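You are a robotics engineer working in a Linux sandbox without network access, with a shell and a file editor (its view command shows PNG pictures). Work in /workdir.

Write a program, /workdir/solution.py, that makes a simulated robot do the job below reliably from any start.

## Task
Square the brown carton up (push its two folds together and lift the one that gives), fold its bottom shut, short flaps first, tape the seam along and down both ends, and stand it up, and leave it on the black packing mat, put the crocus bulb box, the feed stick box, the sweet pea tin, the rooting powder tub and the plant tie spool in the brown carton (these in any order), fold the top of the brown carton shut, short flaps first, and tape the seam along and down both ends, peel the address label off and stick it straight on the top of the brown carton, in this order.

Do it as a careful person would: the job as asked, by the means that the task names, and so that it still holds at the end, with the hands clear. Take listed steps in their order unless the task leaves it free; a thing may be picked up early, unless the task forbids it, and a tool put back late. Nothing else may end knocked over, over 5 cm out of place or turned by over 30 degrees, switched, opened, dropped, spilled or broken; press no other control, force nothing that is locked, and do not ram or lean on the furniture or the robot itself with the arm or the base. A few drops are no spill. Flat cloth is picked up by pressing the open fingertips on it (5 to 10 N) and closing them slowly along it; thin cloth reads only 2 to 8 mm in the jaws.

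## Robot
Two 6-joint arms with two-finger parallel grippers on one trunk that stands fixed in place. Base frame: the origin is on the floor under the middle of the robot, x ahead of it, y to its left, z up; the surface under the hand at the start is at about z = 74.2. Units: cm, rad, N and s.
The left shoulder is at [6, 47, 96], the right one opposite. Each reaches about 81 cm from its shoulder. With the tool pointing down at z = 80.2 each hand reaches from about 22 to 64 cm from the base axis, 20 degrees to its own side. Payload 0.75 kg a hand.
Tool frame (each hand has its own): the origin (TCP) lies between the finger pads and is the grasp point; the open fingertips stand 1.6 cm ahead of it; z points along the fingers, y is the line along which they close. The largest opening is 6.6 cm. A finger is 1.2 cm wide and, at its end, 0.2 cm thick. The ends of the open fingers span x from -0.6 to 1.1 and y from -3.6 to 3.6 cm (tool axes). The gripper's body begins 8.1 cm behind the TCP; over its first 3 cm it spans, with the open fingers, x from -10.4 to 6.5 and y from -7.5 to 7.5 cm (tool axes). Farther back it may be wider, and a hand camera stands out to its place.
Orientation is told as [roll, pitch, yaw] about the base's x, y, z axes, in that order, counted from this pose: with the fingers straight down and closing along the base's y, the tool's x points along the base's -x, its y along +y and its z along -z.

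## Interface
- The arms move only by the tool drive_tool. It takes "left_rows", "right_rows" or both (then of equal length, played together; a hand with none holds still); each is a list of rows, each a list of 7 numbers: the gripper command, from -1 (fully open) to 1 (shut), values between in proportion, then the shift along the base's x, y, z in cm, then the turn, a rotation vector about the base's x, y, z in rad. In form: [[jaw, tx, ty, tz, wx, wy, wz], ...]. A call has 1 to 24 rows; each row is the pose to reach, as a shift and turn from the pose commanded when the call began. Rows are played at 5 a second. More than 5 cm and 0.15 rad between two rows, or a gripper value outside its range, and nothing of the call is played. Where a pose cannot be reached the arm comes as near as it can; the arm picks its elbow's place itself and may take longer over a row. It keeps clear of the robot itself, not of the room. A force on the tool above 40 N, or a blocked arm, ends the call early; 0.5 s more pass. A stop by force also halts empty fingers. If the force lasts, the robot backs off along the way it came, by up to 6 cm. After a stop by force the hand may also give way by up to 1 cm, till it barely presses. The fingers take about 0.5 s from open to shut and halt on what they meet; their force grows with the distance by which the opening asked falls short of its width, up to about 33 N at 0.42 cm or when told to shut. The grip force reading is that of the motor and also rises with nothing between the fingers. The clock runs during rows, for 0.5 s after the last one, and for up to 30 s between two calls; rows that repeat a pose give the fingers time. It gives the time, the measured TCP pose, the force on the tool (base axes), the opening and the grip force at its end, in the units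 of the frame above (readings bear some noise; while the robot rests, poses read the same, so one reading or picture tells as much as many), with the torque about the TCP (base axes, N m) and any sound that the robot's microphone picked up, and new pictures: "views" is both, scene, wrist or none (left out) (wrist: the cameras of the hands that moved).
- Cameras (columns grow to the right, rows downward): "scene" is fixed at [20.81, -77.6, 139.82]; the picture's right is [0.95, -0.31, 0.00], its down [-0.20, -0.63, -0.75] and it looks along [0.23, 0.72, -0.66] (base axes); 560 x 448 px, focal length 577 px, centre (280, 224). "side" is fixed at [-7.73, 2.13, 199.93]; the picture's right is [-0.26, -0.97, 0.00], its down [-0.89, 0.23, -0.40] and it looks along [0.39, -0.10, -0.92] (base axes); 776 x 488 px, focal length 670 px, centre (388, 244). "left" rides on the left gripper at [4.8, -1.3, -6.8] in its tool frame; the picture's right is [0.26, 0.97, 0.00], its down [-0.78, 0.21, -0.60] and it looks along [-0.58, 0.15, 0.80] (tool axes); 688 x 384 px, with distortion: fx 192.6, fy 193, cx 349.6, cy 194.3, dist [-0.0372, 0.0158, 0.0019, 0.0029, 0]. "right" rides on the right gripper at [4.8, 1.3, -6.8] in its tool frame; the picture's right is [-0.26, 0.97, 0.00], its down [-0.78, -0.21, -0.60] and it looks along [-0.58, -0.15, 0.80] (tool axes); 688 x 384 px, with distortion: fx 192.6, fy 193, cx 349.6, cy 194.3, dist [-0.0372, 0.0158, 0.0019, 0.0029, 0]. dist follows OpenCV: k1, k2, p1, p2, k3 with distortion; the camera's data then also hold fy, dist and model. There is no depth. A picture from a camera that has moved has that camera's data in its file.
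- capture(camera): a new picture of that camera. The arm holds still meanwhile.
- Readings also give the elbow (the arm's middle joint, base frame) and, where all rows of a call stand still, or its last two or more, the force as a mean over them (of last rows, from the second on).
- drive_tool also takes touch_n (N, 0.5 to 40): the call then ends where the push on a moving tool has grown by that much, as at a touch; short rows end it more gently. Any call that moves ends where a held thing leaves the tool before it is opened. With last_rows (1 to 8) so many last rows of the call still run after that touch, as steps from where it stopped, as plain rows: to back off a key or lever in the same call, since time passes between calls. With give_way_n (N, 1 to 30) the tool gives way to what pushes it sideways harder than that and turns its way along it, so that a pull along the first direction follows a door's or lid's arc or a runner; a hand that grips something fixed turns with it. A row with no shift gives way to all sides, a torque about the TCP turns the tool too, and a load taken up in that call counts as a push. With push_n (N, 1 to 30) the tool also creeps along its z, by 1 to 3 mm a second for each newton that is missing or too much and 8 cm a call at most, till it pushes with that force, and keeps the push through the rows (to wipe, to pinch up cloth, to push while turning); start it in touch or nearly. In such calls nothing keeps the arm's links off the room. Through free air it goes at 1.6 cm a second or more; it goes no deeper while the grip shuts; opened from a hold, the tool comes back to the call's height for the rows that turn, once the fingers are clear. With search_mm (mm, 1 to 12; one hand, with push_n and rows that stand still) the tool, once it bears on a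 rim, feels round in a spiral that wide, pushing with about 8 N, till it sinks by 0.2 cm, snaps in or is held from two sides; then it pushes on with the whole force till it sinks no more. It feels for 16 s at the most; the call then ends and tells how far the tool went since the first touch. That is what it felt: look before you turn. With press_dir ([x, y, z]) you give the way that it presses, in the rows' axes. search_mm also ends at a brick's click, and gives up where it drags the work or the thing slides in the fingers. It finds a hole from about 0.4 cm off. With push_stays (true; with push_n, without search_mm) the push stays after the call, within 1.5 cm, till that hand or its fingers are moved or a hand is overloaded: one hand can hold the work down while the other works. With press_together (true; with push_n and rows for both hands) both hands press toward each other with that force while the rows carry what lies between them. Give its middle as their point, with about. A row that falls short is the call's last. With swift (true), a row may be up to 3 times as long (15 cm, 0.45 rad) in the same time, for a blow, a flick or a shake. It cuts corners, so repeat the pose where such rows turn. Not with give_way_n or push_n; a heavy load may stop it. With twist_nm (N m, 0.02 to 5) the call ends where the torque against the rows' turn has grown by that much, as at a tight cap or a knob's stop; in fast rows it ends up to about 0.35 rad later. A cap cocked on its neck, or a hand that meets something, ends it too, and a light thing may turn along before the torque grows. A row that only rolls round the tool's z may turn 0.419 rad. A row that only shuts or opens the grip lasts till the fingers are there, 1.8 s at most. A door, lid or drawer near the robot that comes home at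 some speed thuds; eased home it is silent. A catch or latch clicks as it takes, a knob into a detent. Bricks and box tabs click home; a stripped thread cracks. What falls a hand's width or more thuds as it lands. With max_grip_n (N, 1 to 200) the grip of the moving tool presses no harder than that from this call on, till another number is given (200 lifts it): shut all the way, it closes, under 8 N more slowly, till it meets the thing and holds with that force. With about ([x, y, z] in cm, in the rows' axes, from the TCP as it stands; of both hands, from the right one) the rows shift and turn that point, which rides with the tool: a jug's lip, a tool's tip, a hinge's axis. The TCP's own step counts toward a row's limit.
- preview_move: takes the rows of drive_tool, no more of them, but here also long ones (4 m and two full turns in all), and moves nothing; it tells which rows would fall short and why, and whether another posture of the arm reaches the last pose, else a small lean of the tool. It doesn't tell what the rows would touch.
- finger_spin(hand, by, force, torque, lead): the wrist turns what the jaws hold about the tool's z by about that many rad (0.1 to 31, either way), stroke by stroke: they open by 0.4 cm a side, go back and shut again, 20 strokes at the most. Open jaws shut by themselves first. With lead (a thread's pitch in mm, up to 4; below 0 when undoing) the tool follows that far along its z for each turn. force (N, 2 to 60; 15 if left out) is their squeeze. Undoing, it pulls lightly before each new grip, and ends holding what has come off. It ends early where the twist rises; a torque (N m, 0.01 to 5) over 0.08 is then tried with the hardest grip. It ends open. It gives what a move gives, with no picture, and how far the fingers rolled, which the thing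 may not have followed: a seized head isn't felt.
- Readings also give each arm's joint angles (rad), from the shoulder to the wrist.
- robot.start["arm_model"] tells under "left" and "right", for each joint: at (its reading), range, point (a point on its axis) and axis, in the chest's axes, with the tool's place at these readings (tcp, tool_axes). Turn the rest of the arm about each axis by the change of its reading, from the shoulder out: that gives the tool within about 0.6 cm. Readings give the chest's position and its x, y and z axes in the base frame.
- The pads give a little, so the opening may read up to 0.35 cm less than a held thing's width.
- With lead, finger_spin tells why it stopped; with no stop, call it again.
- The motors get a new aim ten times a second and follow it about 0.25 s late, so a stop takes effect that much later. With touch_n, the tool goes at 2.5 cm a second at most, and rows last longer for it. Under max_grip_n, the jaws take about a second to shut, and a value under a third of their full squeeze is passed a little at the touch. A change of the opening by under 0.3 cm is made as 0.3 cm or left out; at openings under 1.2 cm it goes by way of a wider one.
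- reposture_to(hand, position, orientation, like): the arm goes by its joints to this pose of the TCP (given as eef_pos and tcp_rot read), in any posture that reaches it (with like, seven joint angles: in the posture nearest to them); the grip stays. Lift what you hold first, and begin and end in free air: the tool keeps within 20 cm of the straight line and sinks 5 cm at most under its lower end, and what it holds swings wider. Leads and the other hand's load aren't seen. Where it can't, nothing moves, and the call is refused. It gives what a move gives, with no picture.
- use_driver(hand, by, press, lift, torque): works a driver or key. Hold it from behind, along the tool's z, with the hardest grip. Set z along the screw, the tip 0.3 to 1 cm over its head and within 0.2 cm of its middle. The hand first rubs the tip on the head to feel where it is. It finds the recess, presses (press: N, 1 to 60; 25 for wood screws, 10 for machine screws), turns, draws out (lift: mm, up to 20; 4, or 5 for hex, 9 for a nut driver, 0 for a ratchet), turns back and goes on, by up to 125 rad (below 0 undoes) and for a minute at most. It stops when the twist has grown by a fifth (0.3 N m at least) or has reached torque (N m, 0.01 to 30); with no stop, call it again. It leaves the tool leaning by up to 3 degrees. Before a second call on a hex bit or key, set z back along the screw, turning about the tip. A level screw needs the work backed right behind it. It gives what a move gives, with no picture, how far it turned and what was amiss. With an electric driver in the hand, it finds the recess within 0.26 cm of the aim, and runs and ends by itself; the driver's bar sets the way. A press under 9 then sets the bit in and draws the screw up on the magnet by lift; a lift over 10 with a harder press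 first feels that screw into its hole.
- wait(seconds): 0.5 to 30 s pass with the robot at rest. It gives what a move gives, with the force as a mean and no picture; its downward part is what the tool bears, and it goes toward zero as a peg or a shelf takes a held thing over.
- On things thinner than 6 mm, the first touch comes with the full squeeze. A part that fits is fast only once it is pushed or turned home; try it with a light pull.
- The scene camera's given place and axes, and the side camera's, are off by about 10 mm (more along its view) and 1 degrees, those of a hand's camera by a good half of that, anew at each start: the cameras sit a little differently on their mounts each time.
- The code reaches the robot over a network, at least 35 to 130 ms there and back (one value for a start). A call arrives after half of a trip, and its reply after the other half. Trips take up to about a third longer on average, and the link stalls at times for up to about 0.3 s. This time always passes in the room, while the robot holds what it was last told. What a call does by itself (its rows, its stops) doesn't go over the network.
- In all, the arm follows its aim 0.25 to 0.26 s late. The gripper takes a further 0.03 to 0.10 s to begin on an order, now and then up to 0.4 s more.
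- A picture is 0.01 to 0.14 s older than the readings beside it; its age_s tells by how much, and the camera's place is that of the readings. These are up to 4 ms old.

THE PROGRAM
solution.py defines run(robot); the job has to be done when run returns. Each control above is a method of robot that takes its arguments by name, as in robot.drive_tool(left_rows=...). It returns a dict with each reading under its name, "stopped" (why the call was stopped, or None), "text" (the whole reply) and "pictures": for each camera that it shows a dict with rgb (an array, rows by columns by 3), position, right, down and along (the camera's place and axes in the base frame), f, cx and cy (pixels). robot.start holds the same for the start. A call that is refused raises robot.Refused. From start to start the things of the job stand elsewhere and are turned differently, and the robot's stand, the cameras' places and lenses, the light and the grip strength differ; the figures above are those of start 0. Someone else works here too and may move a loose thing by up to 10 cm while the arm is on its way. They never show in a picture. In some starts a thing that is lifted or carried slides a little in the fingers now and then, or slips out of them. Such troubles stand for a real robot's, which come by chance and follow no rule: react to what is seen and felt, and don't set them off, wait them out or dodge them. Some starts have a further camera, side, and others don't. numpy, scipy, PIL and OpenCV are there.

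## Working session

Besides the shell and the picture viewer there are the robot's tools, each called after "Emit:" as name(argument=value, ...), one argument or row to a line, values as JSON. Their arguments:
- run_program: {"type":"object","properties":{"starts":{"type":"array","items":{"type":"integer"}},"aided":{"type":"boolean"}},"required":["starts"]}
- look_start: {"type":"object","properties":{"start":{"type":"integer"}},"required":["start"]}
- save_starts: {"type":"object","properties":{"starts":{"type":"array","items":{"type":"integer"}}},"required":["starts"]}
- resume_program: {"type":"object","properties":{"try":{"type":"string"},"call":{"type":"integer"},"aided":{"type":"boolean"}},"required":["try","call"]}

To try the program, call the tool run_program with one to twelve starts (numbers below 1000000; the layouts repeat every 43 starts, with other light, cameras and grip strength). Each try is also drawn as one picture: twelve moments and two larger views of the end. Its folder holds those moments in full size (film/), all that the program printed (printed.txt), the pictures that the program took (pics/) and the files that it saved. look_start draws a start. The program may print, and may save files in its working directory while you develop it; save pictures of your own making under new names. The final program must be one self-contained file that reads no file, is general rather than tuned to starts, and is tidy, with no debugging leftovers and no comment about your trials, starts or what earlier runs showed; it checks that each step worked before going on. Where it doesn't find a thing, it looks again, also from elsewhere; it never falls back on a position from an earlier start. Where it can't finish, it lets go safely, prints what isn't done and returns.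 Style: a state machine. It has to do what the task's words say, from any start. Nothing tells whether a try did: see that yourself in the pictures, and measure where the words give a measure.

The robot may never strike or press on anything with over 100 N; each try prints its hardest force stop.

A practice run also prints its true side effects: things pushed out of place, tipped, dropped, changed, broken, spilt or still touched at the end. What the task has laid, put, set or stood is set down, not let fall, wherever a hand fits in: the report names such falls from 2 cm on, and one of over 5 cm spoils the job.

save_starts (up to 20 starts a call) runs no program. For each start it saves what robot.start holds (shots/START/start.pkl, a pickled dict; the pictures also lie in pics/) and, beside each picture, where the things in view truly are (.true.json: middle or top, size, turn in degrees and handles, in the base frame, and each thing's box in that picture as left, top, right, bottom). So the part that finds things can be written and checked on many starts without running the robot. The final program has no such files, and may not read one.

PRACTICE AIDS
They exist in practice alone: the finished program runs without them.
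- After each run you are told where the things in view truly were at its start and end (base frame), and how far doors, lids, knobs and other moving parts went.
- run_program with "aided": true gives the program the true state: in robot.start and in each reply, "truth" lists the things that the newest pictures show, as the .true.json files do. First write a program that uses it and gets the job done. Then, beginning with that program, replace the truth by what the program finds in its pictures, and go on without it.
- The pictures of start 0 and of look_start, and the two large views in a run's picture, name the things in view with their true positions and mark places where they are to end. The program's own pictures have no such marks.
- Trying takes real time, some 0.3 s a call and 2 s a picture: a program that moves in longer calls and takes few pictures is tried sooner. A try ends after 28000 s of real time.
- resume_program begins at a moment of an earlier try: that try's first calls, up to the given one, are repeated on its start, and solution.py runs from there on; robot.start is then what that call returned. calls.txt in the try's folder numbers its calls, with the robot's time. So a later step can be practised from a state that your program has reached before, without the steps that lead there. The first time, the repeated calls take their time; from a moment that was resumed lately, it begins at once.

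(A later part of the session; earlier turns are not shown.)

View /workdir/tmp/a.png

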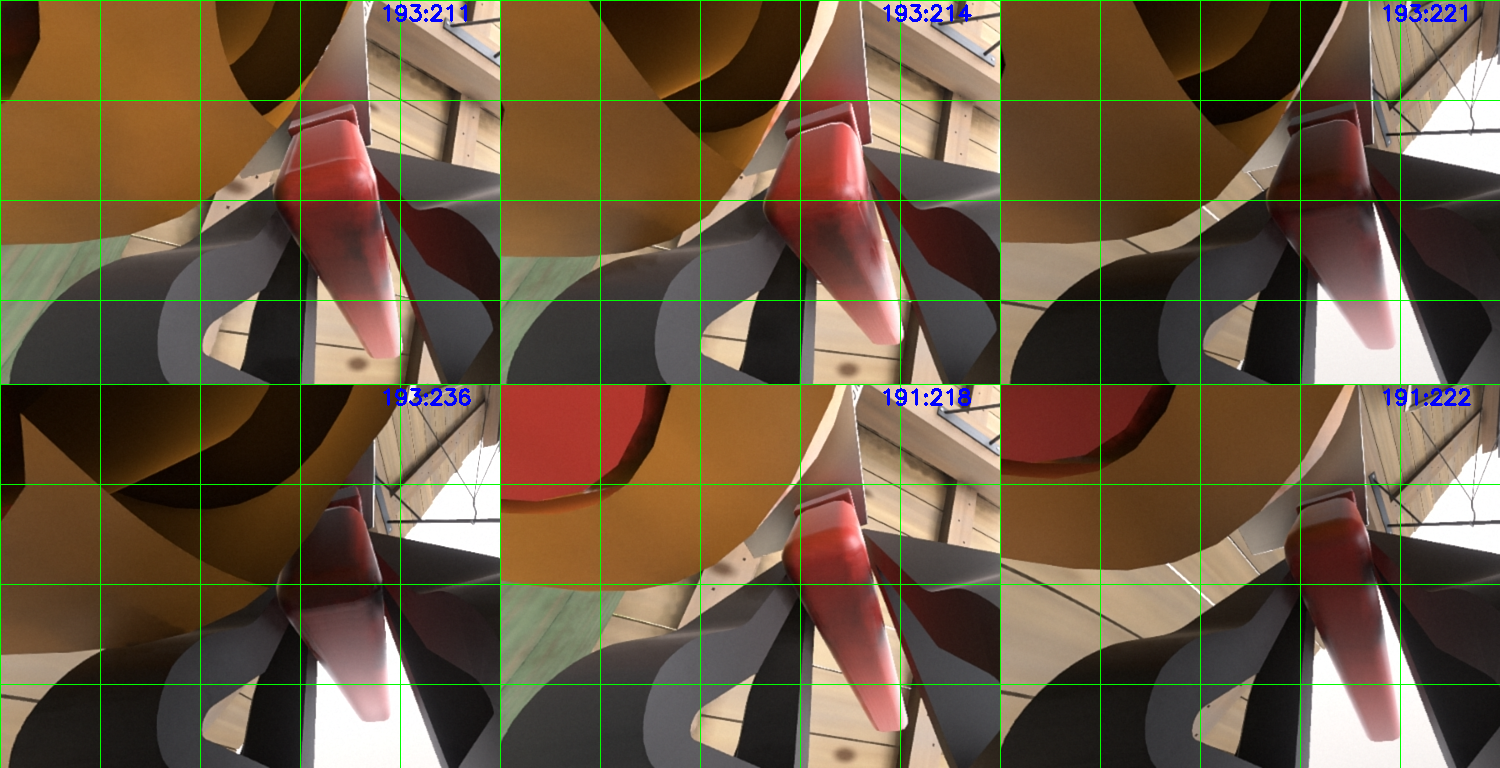

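```bash
cd /workdir && wc -l src/*.py && sed -n 560,860p src/70_job.py
```

```text
   169 src/10_geometry.py
   277 src/20_arms.py
   157 src/30_routes.py
   228 src/40_cameras.py
   169 src/50_vision.py
   199 src/60_things.py
   965 src/70_job.py
  2164 total
            self.check_grip()
        robot.move(arm, (tip + 2.5 * Z,), step=2.5)
        robot.settle(arm)
        robot.move(arm, (tip + 0.1 * Z,), step=0.8, touching=True)
        good_dbg('set', arm, thing)
        if width is None:
            self.check_grip()
            check(arm.at[2] - tip[2] < 2, 'the %s does not go down to its place' % thing.name)
        robot.set_opening(arm, min(FULL_WIDTH, arm.width + 1.2), rows=2)
        self.in_hand = None
        arm.empty_hand()
        robot.move(arm, (tip + 3 * Z - 1.5 * tool[:, 1] * tool[2, 1],), step=1.5, touching=True)
        robot.move(arm, (tip + up * Z,), opening=FULL_WIDTH)
        good_dbg('left', arm, thing)

    def bring(self, arm, thing, places):
        """Move a thing to the first of the places that will do. False if the arm has no way to."""
        plan = self.plan(arm, thing, places)
        if plan:
            grip, place, release = plan
            self.park(self.robot.other(arm))
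            self.pick_up(arm, thing, grip)
            self.set_down(*astride(thing, place, *release)[:2])
            thing.pose, thing.base = place[:3], place[3]
            self.note(thing)
        return bool(plan)

    def look_for(self, thing):
        """Look all over the bench for one of the goods."""
        robot, views = self.robot, []
        for pose in (SURVEY[k] for k in (7, 4, 0, 5, 3, 1)):
            goals = {arm: survey_goal(arm, *pose) for arm in robot.arms}
            robot.travel({arm: goal for arm, goal in goals.items() if robot.clearance(arm, goal) > 2})
            views += self.eyes.look(*(SIGN if views else self.eyes.mounts))
            for thing.base in sorted({thing.base, TABLE_Z}, reverse=True) if len(views) > 5 else ():
                if self.see(thing, views):
                    return
        raise Failed('the %s is not to be seen' % thing.name)

    def keep_out(self):
        """Where no goods may stand: round the carton's spot, and where goods pass from hand to hand."""
        return [Solid(at_height(self.spot, TABLE_Z), (33, 33, 20), round=True),
                Solid(self.stage, (13, 13, 20), round=True)]

    def is_in_the_way(self, thing):
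        robot, zones = self.robot, self.keep_out()[:1 if thing is self.goods[0] else 2]
        if any(thing.solid().distance(at_height(zone.centre, thing.centre[2])) < zone.half[0] for zone in zones):
            return True
        others = [name for name in robot.room if name != thing.name]
        if self.carton.flat and max(robot.clearance(self.left, self.at_fold(self.left, self.carton.pose, 0, 0.9, lean), others)
                                    for lean in (2, 14)) < -0.2:
            return True
        robot.room['open carton'] = Carton(UPRIGHT_RIM, (*self.spot[:2], CLOSING_YAW, 0, 0, 0, SPLAYED, SPLAYED)).solid()
        hemmed_in = not any(self.grips(self.left, thing, thing.place, 0.3, rolls=ROLLS[:3], skip=[other.name for other in self.goods]))
        del robot.room['open carton']
        return hemmed_in

    def free_places(self, thing, shunned):
        """Places to the left of the mat that are clear of everything and far from the shunned things, the nearest first."""
        x, y = self.mat.pose[:2]
        solids = Solids(self.keep_out() + [other.solid() for other in self.goods if other is not thing]
                        + [Solid(other.centre, (2 * NEAR - 10, 2 * NEAR - 10, 20), round=True) for other in shunned])
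        places = [vec(px, py, heading(vec(px, py) - self.left.true.shoulder[:2]), TABLE_Z)
                  for px in np.arange(x - 9, x + 19, 3) for py in np.arange(max(y + 31, 12), 50, 3)]
        places = [place for place in places if solids.distance(at_height(place, TABLE_Z + 1)) > thing.size[0] / 2 + 3.5]
        return sorted(places, key=lambda place: norm(place[:2] - thing.pose[:2]))

    def move_aside(self, thing, shunned=()):
        """Bring a thing to a free place; the right hand passes it on by way of the flat carton."""
        x, y = self.carton.pose[:2]
        return (self.bring(self.left, thing, self.free_places(thing, shunned))
                or self.carton.flat and thing.base == TABLE_Z
                and self.bring(self.right, thing, [vec(x - 3, min(y + 12, 0), yaw, MAT_Z + 1.1) for yaw in (90, 60)]))

    def clear_round(self, thing):
        """Move aside one of the goods that hem a thing in."""
        gaps = {other: norm(other.centre - thing.centre) for other in self.goods if other is not thing}
        check(any(self.move_aside(other, [thing]) for other in sorted(gaps, key=gaps.get) if gaps[other] < NEAR),
              'no hand gets at the %s' % thing.name)

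    def make_room(self):
        """Move aside the goods that will be in the way, or that no hand will get at once the carton stands."""
        in_the_way = sorted(filter(self.is_in_the_way, self.goods), key=lambda thing: (-thing.base, -thing.pose[1]))
        if not in_the_way:
            return 'square_up' if self.carton.flat else 'pack'
        if not any(map(self.move_aside, in_the_way)):
            self.clear_round(in_the_way[0])
        return 'make_room'

    def pack(self):
        """Put the next of the goods into the carton: the left hand brings it near, the right one puts it in."""
        robot, right, carton, thing = self.robot, self.right, self.carton, self.goods[0]
        pitches = (-15, -10, -20, -5, -25)
        grip = next(self.grips(right, thing, thing.place, 0.3, pitches), None)
        if grip is None:
            places = [vec(*(self.stage[:2] + way), yaw, TABLE_Z) for way in product((0, 2), (0, 2, -2, 4)) for yaw in (65, 50, 80)]
            places = [place for place in places if any(self.grips(right, thing, place, 0.9, pitches))]
            if not self.bring(self.left, thing, places):
                self.clear_round(thing)
            return 'pack'
        self.straighten()
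        self.park(self.left)
        self.pick_up(right, thing, grip)
        across, up, roll = SLOTS[thing.name]
        slot = vec(*carton.at(0, across)[:2], carton.pose[2], FLOOR_Z + up)
        self.set_down(*astride(thing, slot, 0, grip[1], roll)[:2], up=20 - up)
        self.goods.pop(0)
        return 'pack' if self.goods else 'fold_short_flaps'

    # ------------------------------------------------------------------------ taping

    def rolling_up(self):
        """Stops for the roller's lower end while the gun, which is too heavy to lift flat, rolls upright on it."""
        lying, upright = frame(-Z, self.gun.axes[:, 0]), gun_tool(CLOSING_YAW, BALANCED) @ about(X, 5)
        shares = np.linspace(self.handle_roll() / 87, 1, 16)
        tools = [between((ZERO, lying), (ZERO, upright), share)[1] for share in shares]
        aside = np.clip(35 + self.gun.pose[1] - self.carton.pose[1], 0, 6) * np.clip(4 * (shares - shares[0]), 0, 1)
        pressed = 0.7 * np.clip(np.arange(15, -1, -1) / 4, 0, 1)
        return [(at_height(self.gun.pose, TABLE_Z + 0.1 + 1.2 * norm(tool[:2, 2]) - down) - way * Y, tool)
                for tool, way, down in zip(tools, aside, pressed)]

    def handle_roll(self):
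        """By how much the hand must roll at the gun's handle for the forearm to stay within its range."""
        def spare(roll):
            return min(0.05, margin(self.right.true.inverse(*self.at_handle(roll=roll), bend=-1)))
        return max((10.5, 12, 14, 16, 18), key=spare)

    def at_handle(self, up=0.0, ahead=0.0, roll=None):
        axes, roll = self.gun.axes, (roll or self.handle_roll()) + 0.3 * up
        return at_height(self.gun.pose, 76.1 + up) + axes @ vec(ahead - 18.6, 3.36, 0), axes @ about(X, roll) @ frame(-Z, X)

    def bend_right_wrist(self, bend):
        """Swing the wrist over to its other bend, at a place with free air all round."""
        tools = {1: DOWN, -1: about(X, 20) @ frame(-Z, X)}
        for place in (vec(36, -48, 95), vec(34, -54, 98), vec(38, -52, 101)):
            if self.right.bend != bend:
                self.robot.travel({self.right: Goal(place, tools[-bend], self.right.opening, ZERO)})
                with suppress(Failed):
                    self.robot.reposture(self.right, place, tools[bend], bend)
        check(self.right.bend == bend, 'the right wrist does not swing over')

    def hover_over_gun(self):
        for up in (17, 21, 15, 19):
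            before = self.gun.pose
            self.robot.travel({self.right: Goal(*self.at_handle(up, 4), FULL_WIDTH, ZERO)})
            views = self.eyes.look('right')
            seen = self.gun.track(views) or self.see(self.gun, views + self.eyes.look('scene'))
            self.note(self.gun)
            if seen and norm((self.gun.pose - before) * [1, 1, 0.2]) < 3:
                return
        raise Failed('the tape gun is not to be seen')

    def regrip(self):
        """Loosen the fingers on the gun, which stands balanced on its roller, and wriggle them deeper onto its handle."""
        robot, right = self.robot, self.right
        robot.set_opening(right, 2.8)
        right.point, right.load = ROLLER * [1, 0, 1], (0.001, ZERO)
        tool = gun_tool(CLOSING_YAW, BALANCED)
        robot.move(right, *[(right.wanted + tool @ vec(along, 0, deeper), tool)
                            for along, deeper in ((-0.6, 0.4), (0.6, 1), (-0.6, 1.4), (0, 1.4))], step=0.7, touching=True)
        robot.set_opening(right, 0, rows=2)
        right.point = ROLLER + 2.9 * Z

    def take_gun(self):
        robot, right = self.robot, self.right
        self.bend_right_wrist(-1)
        self.hover_over_gun()
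        robot.move(right, self.at_handle(6), opening=4.3)
        robot.move(right, self.at_handle(), step=1.2)
        robot.settle(right)
        robot.set_opening(right, 0, rows=2)
        dbg('gun')
        self.in_hand = right, self.gun, None
        self.gun_home = self.gun.pose if self.gun_home is None else self.gun_home
        check(1.6 < right.width < 3.3, 'the tape gun is not in the hand')
        del robot.room[self.gun.name]
        right.point, right.load = ROLLER + 2.9 * Z, (0.003, ZERO)
        robot.move(right, *self.rolling_up(), touching=True)
        self.regrip()
        right.load, right.carried = (0.005, GUN_MIDDLE), GUN_BALLS
        robot.shift(right, 4.7 * Z)
        dbg('up')
        check(1.5 < right.width < 2.28, 'the tape gun has slid in the hand')

    def put_gun_back(self):
        robot, right = self.robot, self.right
        self.gun.pose = self.gun_home
        stops = self.rolling_up()[::-1]
        robot.travel({right: Goal(stops[0][0] + 6.7 * Z, stops[0][1], 0, ROLLER + 2.9 * Z)})
        robot.move(right, (stops[0][0] + 1.2 * Z,), step=1.5)
        right.load = (0.003, ZERO)
        robot.move(right, *stops, touching=True)
        right.empty_hand()
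        right.point = ZERO
        robot.move(right, self.at_handle(), step=1, touching=True)
        robot.set_opening(right, 4.3, rows=2)
        self.in_hand = None
        self.note(self.gun)
        robot.move(right, self.at_handle(7))
        self.bend_right_wrist(1)

    def on_seam(self, s, up, tilt, down=0.0, aside=0.0):
        """A stop for the roller's axle, at a place along the seam and above the carton's rim."""
        yaw, skew = self.carton.pose[2:4]
        tool = gun_tool(yaw - skew * (abs(s) > 12.3), tilt) @ about(Y, -2)
        return self.carton.at(s, 1.2 + aside, up), tool, -down * Z

    def roll(self, *stops):
        """Lead the roller through the stops. Gives how often tape was heard to come off the roll."""
        before = self.robot.sounds.count('rip')
        self.robot.move(self.right, *stops, step=1, touching=True)
        gun_dbg(self.carton)
        return self.robot.sounds.count('rip') - before

    def feel_end(self, end, up, tilt):
        """Creep up to an end wall till the roller is held back. Gives where along the seam it first touched."""
        robot, right, lags = self.robot, self.right, []
        start = 14.7 - end / 2
        robot.move(right, *[self.on_seam(end * s, up, tilt) for s in (start + 0.8, start)], step=0.5, touching=True)
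        for s in np.arange(start - 0.3, 10, -0.3):
            robot.move(right, self.on_seam(end * s, up, tilt), touching=True)
            lags.append(end * (right.at - right.wanted) @ self.carton.e)
            if lags[-1] > np.median(lags) + 0.45:
                print('#lags', s, np.round(np.array(lags) * 10).astype(int))
                return s + lags[-1] - np.median(lags)
        raise Failed('the roller finds no end wall')

    def catch(self, stop, forces):
        """Press the roller on ever harder, if need be a little to the side, till the tape is heard to catch."""
        for aside in (0, -1.3, 1.3):
            for force in forces:
                if self.roll(stop(force, aside), stop(force, aside)):
                    self.carton.pose[:2] += aside * self.carton.n[:2]
                    return force
            self.roll(stop(0, aside), stop(-1.5, aside))
        raise Failed('the tape does not catch')

    def tape_end(self, end, first, last):
        """Roll along an end wall from one (height, tilt) to another, gently, for the push twists the gun in the fingers."""
        carton = self.carton
        carton.pose[:2] += end * (self.feel_end(end, *first) - 12.4) * carton.e[:2]

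        def on_wall(force, aside=0.0, share=0.0):
            return (*self.on_seam(end * 12.4, *(first + (last - first) * share), 0, aside)[:2], -end * force * carton.e)

        def stroke(force):
            return self.roll(*[on_wall(force + 0.6 * share, 0, share) for share in np.linspace(0, 1, 6)])

        force = 3.0
        if end > 0:
            self.roll(self.on_seam(13.1, *first), on_wall(0))
            force = self.catch(on_wall, np.arange(2.8, 6.5, 0.6))
        check(any(stroke(force + more) for more in (1.5, 2.3, 3.1)), 'the tape does not stick to an end wall')
        self.roll(on_wall(0, 0, 1))

    def tape_seam(self):
        """Lay the tape up one end wall, along the seam and down the other wall, and tear it off over the blade."""
        robot, left, right, carton = self.robot, self.left, self.right, self.carton

        def roll(*stops):
            return self.roll(*[self.on_seam(*stop) for stop in stops])

        def steepest(s, up, tilts):
            return max(tilts, key=lambda tilt: min(1, robot.clearance(right, Goal(*self.on_seam(s, up, tilt)[:2], 0, ROLLER), ['carton'])))

        hold, side = carton.at(1, 4, 0.55), azimuth(carton.pose[2] + 122)
        first = steepest(15, -4.2, range(-50, -5, 5))
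        corner, last = (steepest(-14, up, range(74, 57, -2)) for up in (-0.9, -4))
        dbg('tilt %d %d %d' % (first, corner, last))
        robot.travel({right: Goal(*self.on_seam(15, -4, first)[:2], 0, ROLLER)})
        robot.settle(right)
        robot.sounds = ''
        self.tape_end(1, vec(-3.1, first), vec(0.8, first))
        roll((14.1, 0.8, first), (14.1, 3.5, -15), (9.5, 3.5, -10), (9.4, 2.3, -10))
        self.catch(lambda force, aside: self.on_seam(9.4, 1.8, -10, force, aside), [8])
        rips = roll((3, 1.8, -5, 8))
        check(norm(right.at - right.wanted) < 1.5, 'the roller does not get round the corner')
        robot.move(left, (None, None, ZERO), (left.wanted + 3 * Z - carton.e,))
        robot.travel({left: Goal(hold + 7 * side + 2.5 * Z, leaning(side, 58, -Z), 0)})
        rips += roll((-3.5, 1.8, 10, 8), (-9, 1.7, 25, 8))
        robot.move(left, (hold + 1.5 * Z,))
        robot.move(left, (hold, None, -16 * Z), touching=True)
        rips += roll((-12.3, 1.4, 30, 6), (-13.6, 1, 36, 5), (-14.4, 0.2, 50), (-14.8, -0.5, corner))
        check(rips > 3, 'the tape does not stick along the seam')
        self.tape_end(-1, vec(-0.6, corner), vec(-3.7, last))
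        roll((-19, -4, 45), (-22, 5, 23))
        check(robot.sounds.count('snap') == 1, 'the tape is not cut in one piece')

    # ------------------------------------------------------------------------ the label

    def slide_over(self):
        """Slide the carton to the left of the mat, out of the way to the label."""
        self.locate(self.carton)
        self.slide_carton(vec(*self.mat.pose[:2], 0) + vec(-1, 11, 15))
        return 'put_label_on'

    def put_label_on(self):
        """Peel the label off by its free end, lay it along the seam, pin it with the left hand and let go."""
        robot, left, right, carton, label = self.robot, self.left, self.right, self.carton, self.label
        self.locate(label, [right])
        self.bend_right_wrist(-1)
```

```bash
cd /workdir && cat tmp/look.py && cat tmp/g2.py && cat mk && ls | head -50
```

```text
def x_ends(self,name):
    robot,c=self.robot,self.carton; ims=[]
    for arm,s in ((self.right,1),(self.left,-1))[bool(self.in_hand):]:
        t=c.at(11.3*s,0,-3); goals=[]
        for dip,turn,roll,d in product((30,45,20,55),(0,30,-30),(-X,-Z,Y,-Y,X),(20,25)):
            sight=-(s*azimuth(c.pose[2]+turn)*cos(dip)+Z*sin(dip))
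            g=Goal(t-d*sight,frame(sight,roll)@about(Y,15),point=self.eyes.mounts[arm.side][0])
            if robot.clearance(arm,g)>2.5: goals.append(g); break
        if not goals: print('no view',s); ims.append(np.zeros((300,300,3),np.uint8)); continue
        try: robot.travel({arm:goals[0]})
        except Failed as e: print('no view',e); ims.append(np.zeros((300,300,3),np.uint8)); continue
        v=self.eyes.look(arm.side)[0]
        u,w=v.pixels(t[None])[0].astype(int); im=cv2.copyMakeBorder(v.rgb[:,:,::-1].copy(),200,200,200,200,0)
        ims.append(cv2.resize(im[w+115:w+285,u+115:u+285],(300,300),interpolation=cv2.INTER_CUBIC))
    cv2.imwrite(name,np.hstack(ims))
_pga=Job.put_gun_away
def put_gun_away(self):
    nxt=_pga(self); x_ends(self,'ends_%s.png'%('bottom' if nxt=='turn_over' else 'top')); return nxt
Job.put_gun_away=put_gun_away
def x_seal(self):
    self.attempt=0
    try: self.seal()
    except Failed as e:
        print('FAILED',e)
        for arm in self.right,self.left: self.draw_back(arm)
    else: self.robot.move(self.left, (None, None, ZERO), (self.left.wanted + 6 * self.carton.n + 5 * Z,))
    if self.in_hand: self.robot.travel({self.right:Goal(*self.on_seam(22,8,-10)[:2],0,ROLLER)})
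    LINK.capture(camera='scene'); x_ends(self,'ends.png')
    return 'done'
def in_hand():
    LINK.capture(camera='right'); g=T('red tape gun'); R=JOB.right
    if not g: return '-'
    h=(vec(*g['handles'][0])-R.p)@R.tool; c=(vec(*g['centre'])-R.p)@R.tool; d=c-h
    return 'h%s c%s lean %.1f w%.2f'%(h,c,np.degrees((d[2]-0.23)/9.35),R.width)
_tg=Job.take_gun
def take_gun(self):
    _tg(self); print('#%d inhand'%LINK.n,in_hand(),'roll',self.handle_roll())
Job.take_gun=take_gun
_os=Job.tape_end
def tape_end(self,end,heights,tilt):
    if end>0: print('#%d inhand'%LINK.n,in_hand())
    _os(self,end,heights,tilt)
Job.tape_end=tape_end
import numpy as np,re,sys
az=lambda a: np.array([np.cos(np.radians(a)),np.sin(np.radians(a)),0])
import glob
for run in sys.argv[1:]:
    d=glob.glob('runs/%s_*'%run)[0]
    heard={}
    for l in open(d+'/log.txt'):
        m=re.match(r' *#(\d+) heard (.*)',l)
        if m: heard[int(m[1])]=m[2]
    prev=0; print('\n--',d[5:],end=' ')
    for l in open(d+'/gun.txt'):
        n,g,c,p,tool,pose,rim=eval(l); tool=np.array(tool); p=np.array(p)
        w=np.array(g['handles'][0])-g['centre']; w/=np.linalg.norm(w)
        yaw=c['yaw'] if c else pose[2]; yaw=(yaw-pose[2]+90)%180-90+pose[2]
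        skew=2.4 if rim>90 else -2.5; e,nn=az(yaw),az(yaw+90)
        el=90-g['tilt']      # body z elevation
        # body z is up when lying, = -tool z -> toward -n
        best=min((abs((-az(yaw+90+a)*np.cos(np.radians(el))+np.array([0,0,np.sin(np.radians(el))]))@w),a) for a in np.arange(-15,15,0.1))
        k=p+tool@[18.6,3.36,-0.8]-np.r_[pose[:2],rim]; s=k@az(pose[2])
        h=''.join(v.replace('rip','r').replace('snap','S').replace(', ','') for q,v in heard.items() if prev<q<=n); 
        if n-prev>25: print('\n  ',end=''); h=h[-1:]*0
        prev=n
        if abs(s)>11.5 and abs(s)<13.3 and k[2]<1 or (s>10 and k[2]<1.2): print('%s%+.0f%s'%('N' if s>0 else 'F',best[1]+skew,h and ':'+h),end=' ')
        elif abs(s)<10 and k[2]<2.15: print('T%+d%s'%(el,h and ':'+h),end=' ')
        else: print('.'+h,end=' ')
#!/usr/bin/env python3
# mk [-r RUN[,RUN] STATE[:k]|CALL] [NAME=value ...] [files...]
import sys,pickle,os,py_compile,glob
os.chdir('/workdir'); a=sys.argv[1:]; res={}
if a and a[0]=='-r':
    for run in sorted(r for p in a[1].split(',') for r in glob.glob('runs/%s*'%p)):
        if not os.path.exists(run+'/states.pkl'): continue
        S=pickle.load(open(run+'/states.pkl','rb')); name,_,k=a[2].partition(':')
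        hits=[n for n,v in S.items() if v[0]==name or str(n)==name]
        for n in (hits if k=='*' else hits[int(k or 0):int(k or 0)+1]): res[S[n][1]]=S[n][2]; print(run[5:],n,end='; ')
    a=a[3:]
opt=dict(COUNT=999,STOP=None,FIRST=None,SIDE=False,QUIET=False,DUMP=False,ARMS='lr',FLAPS='')
for x in a:
    if '=' in x: k,v=x.split('=',1); opt[k]=int(v) if v.isdigit() else v
src=''.join(open(f).read() for f in sorted(glob.glob('src/*.py'))+[x for x in a if '=' not in x])
src+='\n'+''.join('%s=%r\n'%kv for kv in opt.items())+'RESUME=%r\n'%res+open('dev2/wrap.py').read()
open('solution.py','w').write(src); py_compile.compile('solution.py',doraise=True)
__pycache__
cal
dev
dev2
dry
mk
pics
runs
shots
solution.py
src
start0
tmp
tools
```

```bash
cd /workdir && sed -n 1,330p src/70_job.py
```

```text
# ---------------------------------------------------------------------------- the job

SURVEY = [(34, 16, 100, 0, 0, 0), (25, 11, 106, -15, -20, 55), (24, 15, 94, -35, 15, 55), (33, 38, 98, -35, 25, 50),
          (30, 30, 104, 0, -15, 0), (32, 35, 108, 20, -25, -60), (34, 17, 93, 35, 20, -55), (28, 42, 102, 0, 0, -25)]
PITCHES = (0, -10, -20, 10, -30, 20, -40, -50)         # of a hand that takes a thing; below 0 toward its camera
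ROLLS = (0, 10, -10, 18, -18)           # of that hand; a low box yields to it
TRIES = 6
FOLD_HOLDS = (19, 0.9), (23, 1.1), (19, 0.7)           # left hand's lean, right one's height: the folds give only if pushed between the layers
HOVER, NEAR, FLOOR_Z = 5.0, 18.0, 75.0
SPLAYED = -40.0                         # how the long top flaps rest while the carton is packed
SLOTS = {'feed stick box': (3.4, 0.2, 16), 'crocus bulb box': (-3.0, 0.55, -12), 'sweet pea tin': (3.7, 2.75, 10),
         'rooting powder tub': (-2.8, 4.2, -5), 'plant tie spool': (3.2, 4.8, 5)}     # across, above the floor, hand's roll
CLOSING_YAW = -45.0                     # of the seam, for which both hands reach all flaps
ROLLER, GUN_MIDDLE = vec(18.6, 3.36, -0.8), vec(8.6, -0.6, -0.8)       # of the gun in the hand, in tool axes
BALANCED = 22.5                         # the tilt at which the gun stands on its roller by itself
LABEL_BALLS = np.array([[0, -1, 5, 4], [0, -3, 8, 4]])
GUN_BALLS = np.array([[*ROLLER, 3.2], [15, 1, -.9, 3.5], [-4.9, 0, -.9, 2.5], [-9, 0, -.9, 2]]
                     + [[*vec(8.1, -2.3, -.9) + 3.2 * azimuth(angle), 3.3] for angle in range(0, 360, 60)])


def gun_tool(yaw, tilt):
    """Tool axes that stand the gun on its roller over a seam at that yaw, the handle tilted to lead the way."""
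    return frame(azimuth(yaw + 90), azimuth(yaw) * sin(tilt) - Z * cos(tilt))


def label_tool(yaw, dip=22.0):
    """Tool axes with the fingers one above the other, pointing along that yaw and a little down."""
    return leaning(-azimuth(yaw), 90 - dip, azimuth(yaw + 90))


def astride(thing, place, turn, pitch, roll=0.0):
    """A goal for the fingers on both sides of a thing that stands at place (x, y, yaw, z)."""
    x, y, yaw, z = place
    tool = about(Z, yaw + turn) @ about(X, roll) @ about(Y, pitch) @ DOWN
    return Goal(vec(x, y, z + max(0.8, thing.size[2] - 2, 0.3 + FULL_WIDTH / 2 * abs(sin(roll)))), tool)


def survey_goal(arm, x, y, z, roll, pitch, yaw):
    """A pose of the left hand, or its mirror image for the right one."""
    s = -SIGN[arm.side]
    return Goal(vec(x, s * (y + 3) - 3, z), about(Z, s * yaw) @ about(X, s * roll) @ about(Y, pitch) @ DOWN, point=ZERO)


def furniture(mat):
    """What stands fixed round a mat that has its middle there."""
    return dict(table=Solid((60, 0, TABLE_Z - 10), (200, 300, 20.2)), stand=STAND, pole=Solid((-8, 0, 120), (10, 10, 90)),
                planter=Solids(Solid(mat + vec(18.5, 48, 25 + up + 25), (width, width, 50), round=True)
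                               for up, width in ((0, 19), (5, 21.5), (10, 24))),
                leaflet=Solid(mat + vec(36.5, 19, 10.5), (10, 43, 31), about(Y, 30)))


class Job:
    """The state machine. Each state is a method that returns the name of the next one."""

    def __init__(self, link):
        self.robot = Robot(link)
        self.eyes = Eyes(self.robot)
        self.left, self.right = self.robot.arms
        self.mat, self.gun, self.label, self.carton = packing_mat(), TapeGun(), address_label(), flat_carton()
        self.goods = goods()            # those that are still to be packed
        self.in_hand = None             # (arm, thing, the goal at which it was taken)
        self.gun_home = None            # where the gun lay when it was first taken
        self.attempt = 0

    # ------------------------------------------------------------------------ looking

    def note(self, thing):
        self.robot.room[thing.name] = thing.solid()

    def viewpoint(self, arm, target, turn=0.0, distance=35.0):
        """A goal from which the hand's camera sees the target from that arm's side."""
        sight = -unit(azimuth(-SIGN[arm.side] * (105 + turn)) + Z)
        return Goal(target - distance * sight, frame(sight, -X) @ about(Y, 15), point=self.eyes.mounts[arm.side][0])

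    def look_at(self, target, turn=0.0, arms=None):
        """Take pictures with all cameras, those of the hands from the first viewpoint that is free."""
        robot, goals = self.robot, {}
        for arm, more in product(arms or robot.arms, (0, 25, 50, -25, 70)):
            goal = self.viewpoint(arm, target, turn + more)
            if arm not in goals and robot.clearance(arm, goal) > 1:
                goals[arm] = goal
        check(goals, 'there is no place to look from')
        robot.travel(goals)
        return self.eyes.look(*self.eyes.mounts)

    def search(self, thing, views):
        """Look for a thing all over the bench."""
        x, y = self.mat.pose[:2]
        taken = [self.robot.room[name] for name in ('carton', 'tape gun', 'feeder') if name != thing.name]
        return thing.find(views, (22, x + 24, y - 42, y + 60), taken)

    def see(self, thing, views):
        """Look for a thing where it was, then round there, then anywhere."""
        seen = thing.track(views) or thing.track(views, spread=3) or self.search(thing, views)
        self.note(thing)
        return seen

    def locate(self, thing, arms=None):
        """Look at a thing, again and from elsewhere till it is seen."""
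        for turn in (0, 25, -20, 10):
            before = thing.centre
            views = self.look_at(at_height(before, max(82, thing.base + thing.size[2] - 4)), turn, arms)
            if self.see(thing, views) and norm(thing.centre - before) < 5:
                return
        raise Failed('the %s is not to be seen' % thing.name)

    def park(self, *arms):
        self.robot.travel({arm: survey_goal(arm, *SURVEY[-1]) for arm in arms})

    # ------------------------------------------------------------------------ states

    def survey(self):
        """Look round, work out the true geometry of arms and cameras, and find all things."""
        robot, views = self.robot, []
        robot.room = dict(bench=Solid((60, 0, TABLE_Z), (200, 300, 20)), hanging=Solid((60, 36, 124), (30, 46, 52)),
                          back=Solid((80, 0, 85), (46, 90, 40)), pole=Solid((-8, 0, 120), (10, 10, 90)))
        for arm in robot.arms:
            robot.reposture(arm, arm.p + Z, DOWN, 1)
        for pose in SURVEY:
            robot.travel({arm: survey_goal(arm, *pose) for arm in robot.arms})
            views += self.eyes.look(*SIGN)
        views += self.eyes.look(*(name for name in self.eyes.mounts if name not in SIGN))
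        if min(map(self.eyes.calibrate(views).get, SIGN)) < 200:
            raise Failed('the cameras do not agree')
        views = views[:4] + views[8:10] + views[12:14] + views[16:]
        if not (self.carton.find(views, (22, 62, -45, 20))
                and self.mat.track(views, (*self.carton.pose[:2], 0), 5, rounds=20)):
            raise Failed('the carton is not to be seen on its mat')
        x, y = self.mat.pose[:2]
        if not (self.gun.find(views, (22, 72, y - 42, y - 10)) and self.label.find(views, (x + 12, x + 34, y - 26, y - 4))):
            raise Failed('the tape gun or the label is not to be seen')
        robot.room = furniture(vec(x, y, TABLE_Z))
        robot.room['feeder'] = Solids(Solid(self.label.centre + back * self.label.axes[:, 0], (11.8, width, 8), self.label.axes)
                                      for back, width in ((0, 8), (3.8, 13)))
        self.note(self.carton)
        self.note(self.gun)
        for thing in self.goods:
            if not self.search(thing, views):
                raise Failed('the %s is not to be seen' % thing.name)
            self.note(thing)
        ahead = max(37.5, x - 3.5)
        self.spot = vec(ahead, max(np.clip(-10, y - 8, y + 8), ahead - 51.5), 0)        # on the mat, in reach of both hands
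        self.stage = vec(max(27.5, x - 11.5), self.spot[1] + 23, TABLE_Z)
        return 'make_room'

    def at_fold(self, arm, pose, height=0.0, out=0.0, lean=14.0, along=0.0):
        """A goal for the edges of the left fingertips, or the right hand's outer pad, at a fold of the flat carton."""
        side = azimuth(pose[2] - 90 * SIGN[arm.side])
        place = vec(*pose[:2], MAT_Z + height) + (18.55 + out) * side
        if arm is self.left:
            return Goal(place, leaning(side, lean, -side), 5.3, TIP + 0.6 * X)
        return Goal(place + along * azimuth(pose[2]), leaning(side, 14, -azimuth(pose[2])), FULL_WIDTH, TIP - 3.3 * Y)

    def square_up(self):
        """Push the two folds of the flat carton together and lift the right one, which gives."""
        self.centre_flat_carton()
        check(any(self.press_folds(*hold) for hold in FOLD_HOLDS), 'the fold did not give')
        self.bend_over()
        return 'stand_on_top'

    def centre_flat_carton(self):
        """Take the flat carton between its folds and slide it to the middle of the mat."""
        robot, left, right = self.robot, self.left, self.right
        self.locate(self.carton)
        start, (x, y, _) = self.carton.pose, self.mat.pose

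        def room(pose, outs, *posture):
            return min(sum(min(robot.clearance(arm, self.at_fold(arm, pose, -0.5, out, *posture), ['table', 'carton']), 0.5)
                           for arm in robot.arms) for out in outs)

        lean, along = max(product(range(-1, 30, 3), (0, -2.4, 2.4)),
                          key=lambda posture: room(start, (0, 1.2), *posture) - abs(posture[0] - 8) / 100)
        end = max((vec(max(39, x - 2.5) + dx, y + dy, 0) for dx in (0, 2, -2) for dy in (0, -1, 1, -2, 2)),
                  key=lambda pose: room(pose, (0, 2), 19, along))

        def beside(arm, height, out=0.0, force=0.0, share=0.0):
            pose = start + (end - start) * share
            place, tool = self.at_fold(arm, pose, height, out, lean + (19 - lean) * share, along)[:2]
            return place, tool, force * azimuth(pose[2] + 90 * SIGN[arm.side])

        robot.travel({arm: self.at_fold(arm, start, 3.5, 0.9, lean, along) for arm in robot.arms})
        for height in (1.4, 0.7):
            robot.move_both(lambda arm: [beside(arm, height, 0.9)], step=1.2)
        robot.feel(robot.arms, -Z, 2.4)
        heights = {left: left.at[2] - MAT_Z + 0.05, right: right.at[2] - MAT_Z + 0.55}
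        robot.move_both(lambda arm: [beside(arm, heights[arm] + 0.6, 0.9), beside(arm, heights[arm], 0.5)])
        robot.settle(*robot.arms, within=0.1)
        robot.move_both(lambda arm: [beside(arm, heights[arm], 0, force) for force in (0, 4)], touching=True, step=0.4)
        dbg('touch %.2f' % norm(left.at - right.at))
        heights[left] -= 0.3
        robot.move_both(lambda arm: [beside(arm, heights[arm], 0, 4, share) for share in np.linspace(0, 1, 10)], touching=True)
        dbg('flat %.2f' % norm(left.at - right.at))
        check(norm(left.at - right.at) > 36.6, 'a finger slipped over a fold')
        self.carton.pose = end
        self.note(self.carton)

    def press_folds(self, lean, height):
        """Shove the carton against the resting right fingertip, raise that fold, and press till it gives."""
        robot, left, right = self.robot, self.left, self.right
        robot.move_both(lambda arm: [(None, None, ZERO)], touching=True)
        robot.move(right, (right.wanted - 0.7 * Y,), touching=True)
        robot.feel([right], -Z, 2.4)
        robot.rise(right, height)
        dbg('risen')
        rests = {right: right.at, left: vec(left.wanted[0], right.at[1] + 37.1, left.at[2] - 0.35)}
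        robot.move(left, (rests[left], leaning(Y, lean, -Y)), step=0.4, touching=True)
        dbg('shoved')

        def press(force, lift):
            robot.move_both(lambda arm: [(rests[arm] + (vec(0, lift ** 2 / 74, lift) if arm is right else ZERO), None,
                                          SIGN[arm.side] * force * (Y - lift / 37 * Z))], touching=True, step=0.6)
            dbg('f%d %.2f' % (force, norm(left.at - right.at)))
            return norm(left.at - right.at)

        flat = press(4, 0)
        check(flat > 36.4, 'a finger slipped over a fold')
        for force in range(7, 27, 3):
            given = flat - press(force, 5.3)
            check(given < 1.2 + force / 20, 'a finger slipped over a fold')
            if given > 0.3 + force / 100:
                return True
        press(6, 0)
        return False

    def bend_over(self):
        """Lead the lifted fold on and well past upright, so that the tube springs back to square."""
        robot, left, right = self.robot, self.left, self.right
        first, lean = left.at + 0.2 * Z, np.degrees(np.arccos(-left.goal[1][2, 2]))
        pinned, x = first - Y * np.clip(first[1] + 9, 0, 9), right.wanted[0]

        def pin(angle):
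            share = (cos(22) - cos(angle)) / (cos(22) - cos(70))
            return first + (pinned - first + 0.25 * Z) * share, leaning(Y, lean + (25 - lean) * share, -Y)

        def corner(angle, down=0.0):
            return vec(x, pin(min(angle, 70))[0][1] - 22 - 15 * cos(angle), MAT_Z + 0.35 + 15 * sin(angle) - down)

        robot.move_both(lambda arm: [(*pin(angle), -force * Y) if arm is left else (corner(angle), None, force * Y)
                                     for angle, force in zip(range(25, 71, 3), [6, 4, 3] + [1.5] * 13)], touching=True)
        dbg('70')
        robot.play({left: left.line(*[(pinned + (0.25 + share * 0.4) * Z, leaning(Y, 25 + 13 * share, -Y)) for share in np.linspace(0, 1, 8)]),
                    right: right.line(*[(corner(70 + 22 * share, 0.3 * share), leaning(-Y, 14 - 8 * share, -X), ZERO)
                                        for share in np.linspace(0, 1, 9)[1:]], (corner(92, 1.3),), step=2)})
        dbg('92')
        robot.move(left, (pinned + 2 * Y + 3 * Z, None, ZERO), (pinned + 12 * (Y + Z),))
        robot.move(right, *[(corner(*step),) for step in ((100, 1.3), (110, 1.1), (120, 0.9), (132, 0.8))], step=1, touching=True)
        dbg('132')
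        robot.wait(6)
        robot.move(right, *[(corner(*step),) for step in ((120, 0.2), (110, 0), (100, -0.3))],
                   (corner(90, -3) - Y,), (corner(90, -8) - 12 * Y,), step=2)
        tube = Tube(vec(*(pinned - 11.2 * Y)[:2], 0, 90))
        self.note(tube)
        self.locate(tube)
        check(abs(tube.pose[3] - 90) < 15, 'the carton does not stay square')
        self.carton = tube

    def stand_on_top(self):
        """Take the tube by a bottom flap and stand it on its top flaps."""
        robot, right, tube = self.robot, self.right, self.carton
        along, across = tube.axes.T[:2]
        grip, tool = tube.back_wall - 5.4 * along, frame(along, -across)
        robot.travel({self.left: survey_goal(self.left, *SURVEY[-1]),
                      right: Goal(grip - 10.5 * along + 2.2 * Z, tool, 6, ZERO)})
        robot.move(right, (grip - 4 * along + 2 * Z,), (grip - 2 * along,), (grip,), step=2)
        robot.settle(right)
        robot.set_opening(right, 0, rows=2)
        dbg('gripped')
        self.carton = carton = Carton(UPTURNED_RIM, (*self.spot[:2], CLOSING_YAW, 90 - tube.pose[3], 0, 0, 0, 0))
        end = carton.at(-7.7 * sin(carton.pose[3]), -7.7, 0.35)
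        robot.move(right, (grip + 7 * Z,), (at_height(grip, 102) + 2 * Y, about(across, 35) @ tool),
                   (at_height(end, 102), frame(-Z, -carton.e)), (end + 2 * Z,), step=2.5)
        robot.move(right, (end + 0.7 * Z,), step=1)
        robot.move(right, (end - 0.1 * Z,), step=0.5, touching=True)
        dbg('down')
        robot.set_opening(right, 3.3, rows=2)
        robot.shift(right, 11 * Z)
        self.note(carton)
        return 'fold_short_flaps'

    def slide_carton(self, end):
        """Take the carton between both hands and slide it to a pose (x, y, yaw)."""
        robot, carton = self.robot, self.carton
        start = carton.pose[:3]

        def on_wall(arm, share, force=0.0, out=0.0, up=0.0):
            x, y, yaw = start + (end - start) * [share ** 2, share ** 2, share * (2 - share)]
            along, side = azimuth(yaw), azimuth(yaw - 90 * SIGN[arm.side])
            lean = np.interp(yaw, (CLOSING_YAW, 15), (34, 18))
            return (vec(x, y, carton.rim - 2.5 + up) + (8.4 + out) * side - 4 * along,
                    leaning(unit(side - along), lean, side) if arm is self.left else leaning(side, 26, side), -force * side)

        robot.travel({arm: Goal(*on_wall(arm, 0, 0, 3, 4)[:2], 0 if arm is self.left else FULL_WIDTH) for arm in robot.arms})
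        steps = ([(0, 0, 2.5, 1), (0, 0, 0.7), (0, 2)] + [(share, 10) for share in np.linspace(0, 1, 14)]
                 + [(1, 2), (1, 0, 1), (1, 0, 3, 1), (1, 0, 5, 6)])
        robot.move_both(lambda arm: [on_wall(arm, *step) for step in steps], touching=True, step=9)
        carton.pose[:3] = end
        self.note(carton)
        self.locate(carton)
        check(norm((carton.pose[:3] - end) * [0.8, 1, 0.2]) < 3.5, 'the carton did not slide along')

    def straighten(self):
        """Look at the carton, and bring it back in line with its spot if it has been shoved aside or askew."""
        carton, across = self.carton, azimuth(CLOSING_YAW + 90)
        self.locate(carton)
        in_line = vec(*(carton.at() + across * ((self.spot - carton.at()) @ across))[:2], CLOSING_YAW)
        if norm((carton.pose[:3] - in_line) * [1, 1, 0.33]) > 3.2:
            self.slide_carton(in_line)

    def fold_short_flaps(self):
        carton = self.carton
        self.straighten()
        for which in (0, 1):
            if carton.flaps[which] < 90:
                self.fold_short_flap(which)
                carton.flaps[which] = 45
                self.locate(carton)
                check(carton.flaps_seen[which] > 22, 'a short flap still stands')
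                carton.flaps[which] = 90
        return 'seal'

    def fold_short_flap(self, which):
        """Press on the flap's edge with the sloping back of a finger, then pinch it against its wall."""
        robot, right, carton = self.robot, self.right, self.carton
        way, angle = (1, -1)[which], carton.flaps[which]
        out, hinge = way * azimuth(carton.pose[2] - carton.pose[3]), carton.at(11.15 * way)
        upright = frame(-Z, np.cross(out, Z) * way)

        def tool(lean):
            return about(np.cross(out, Z), lean) @ upright
```

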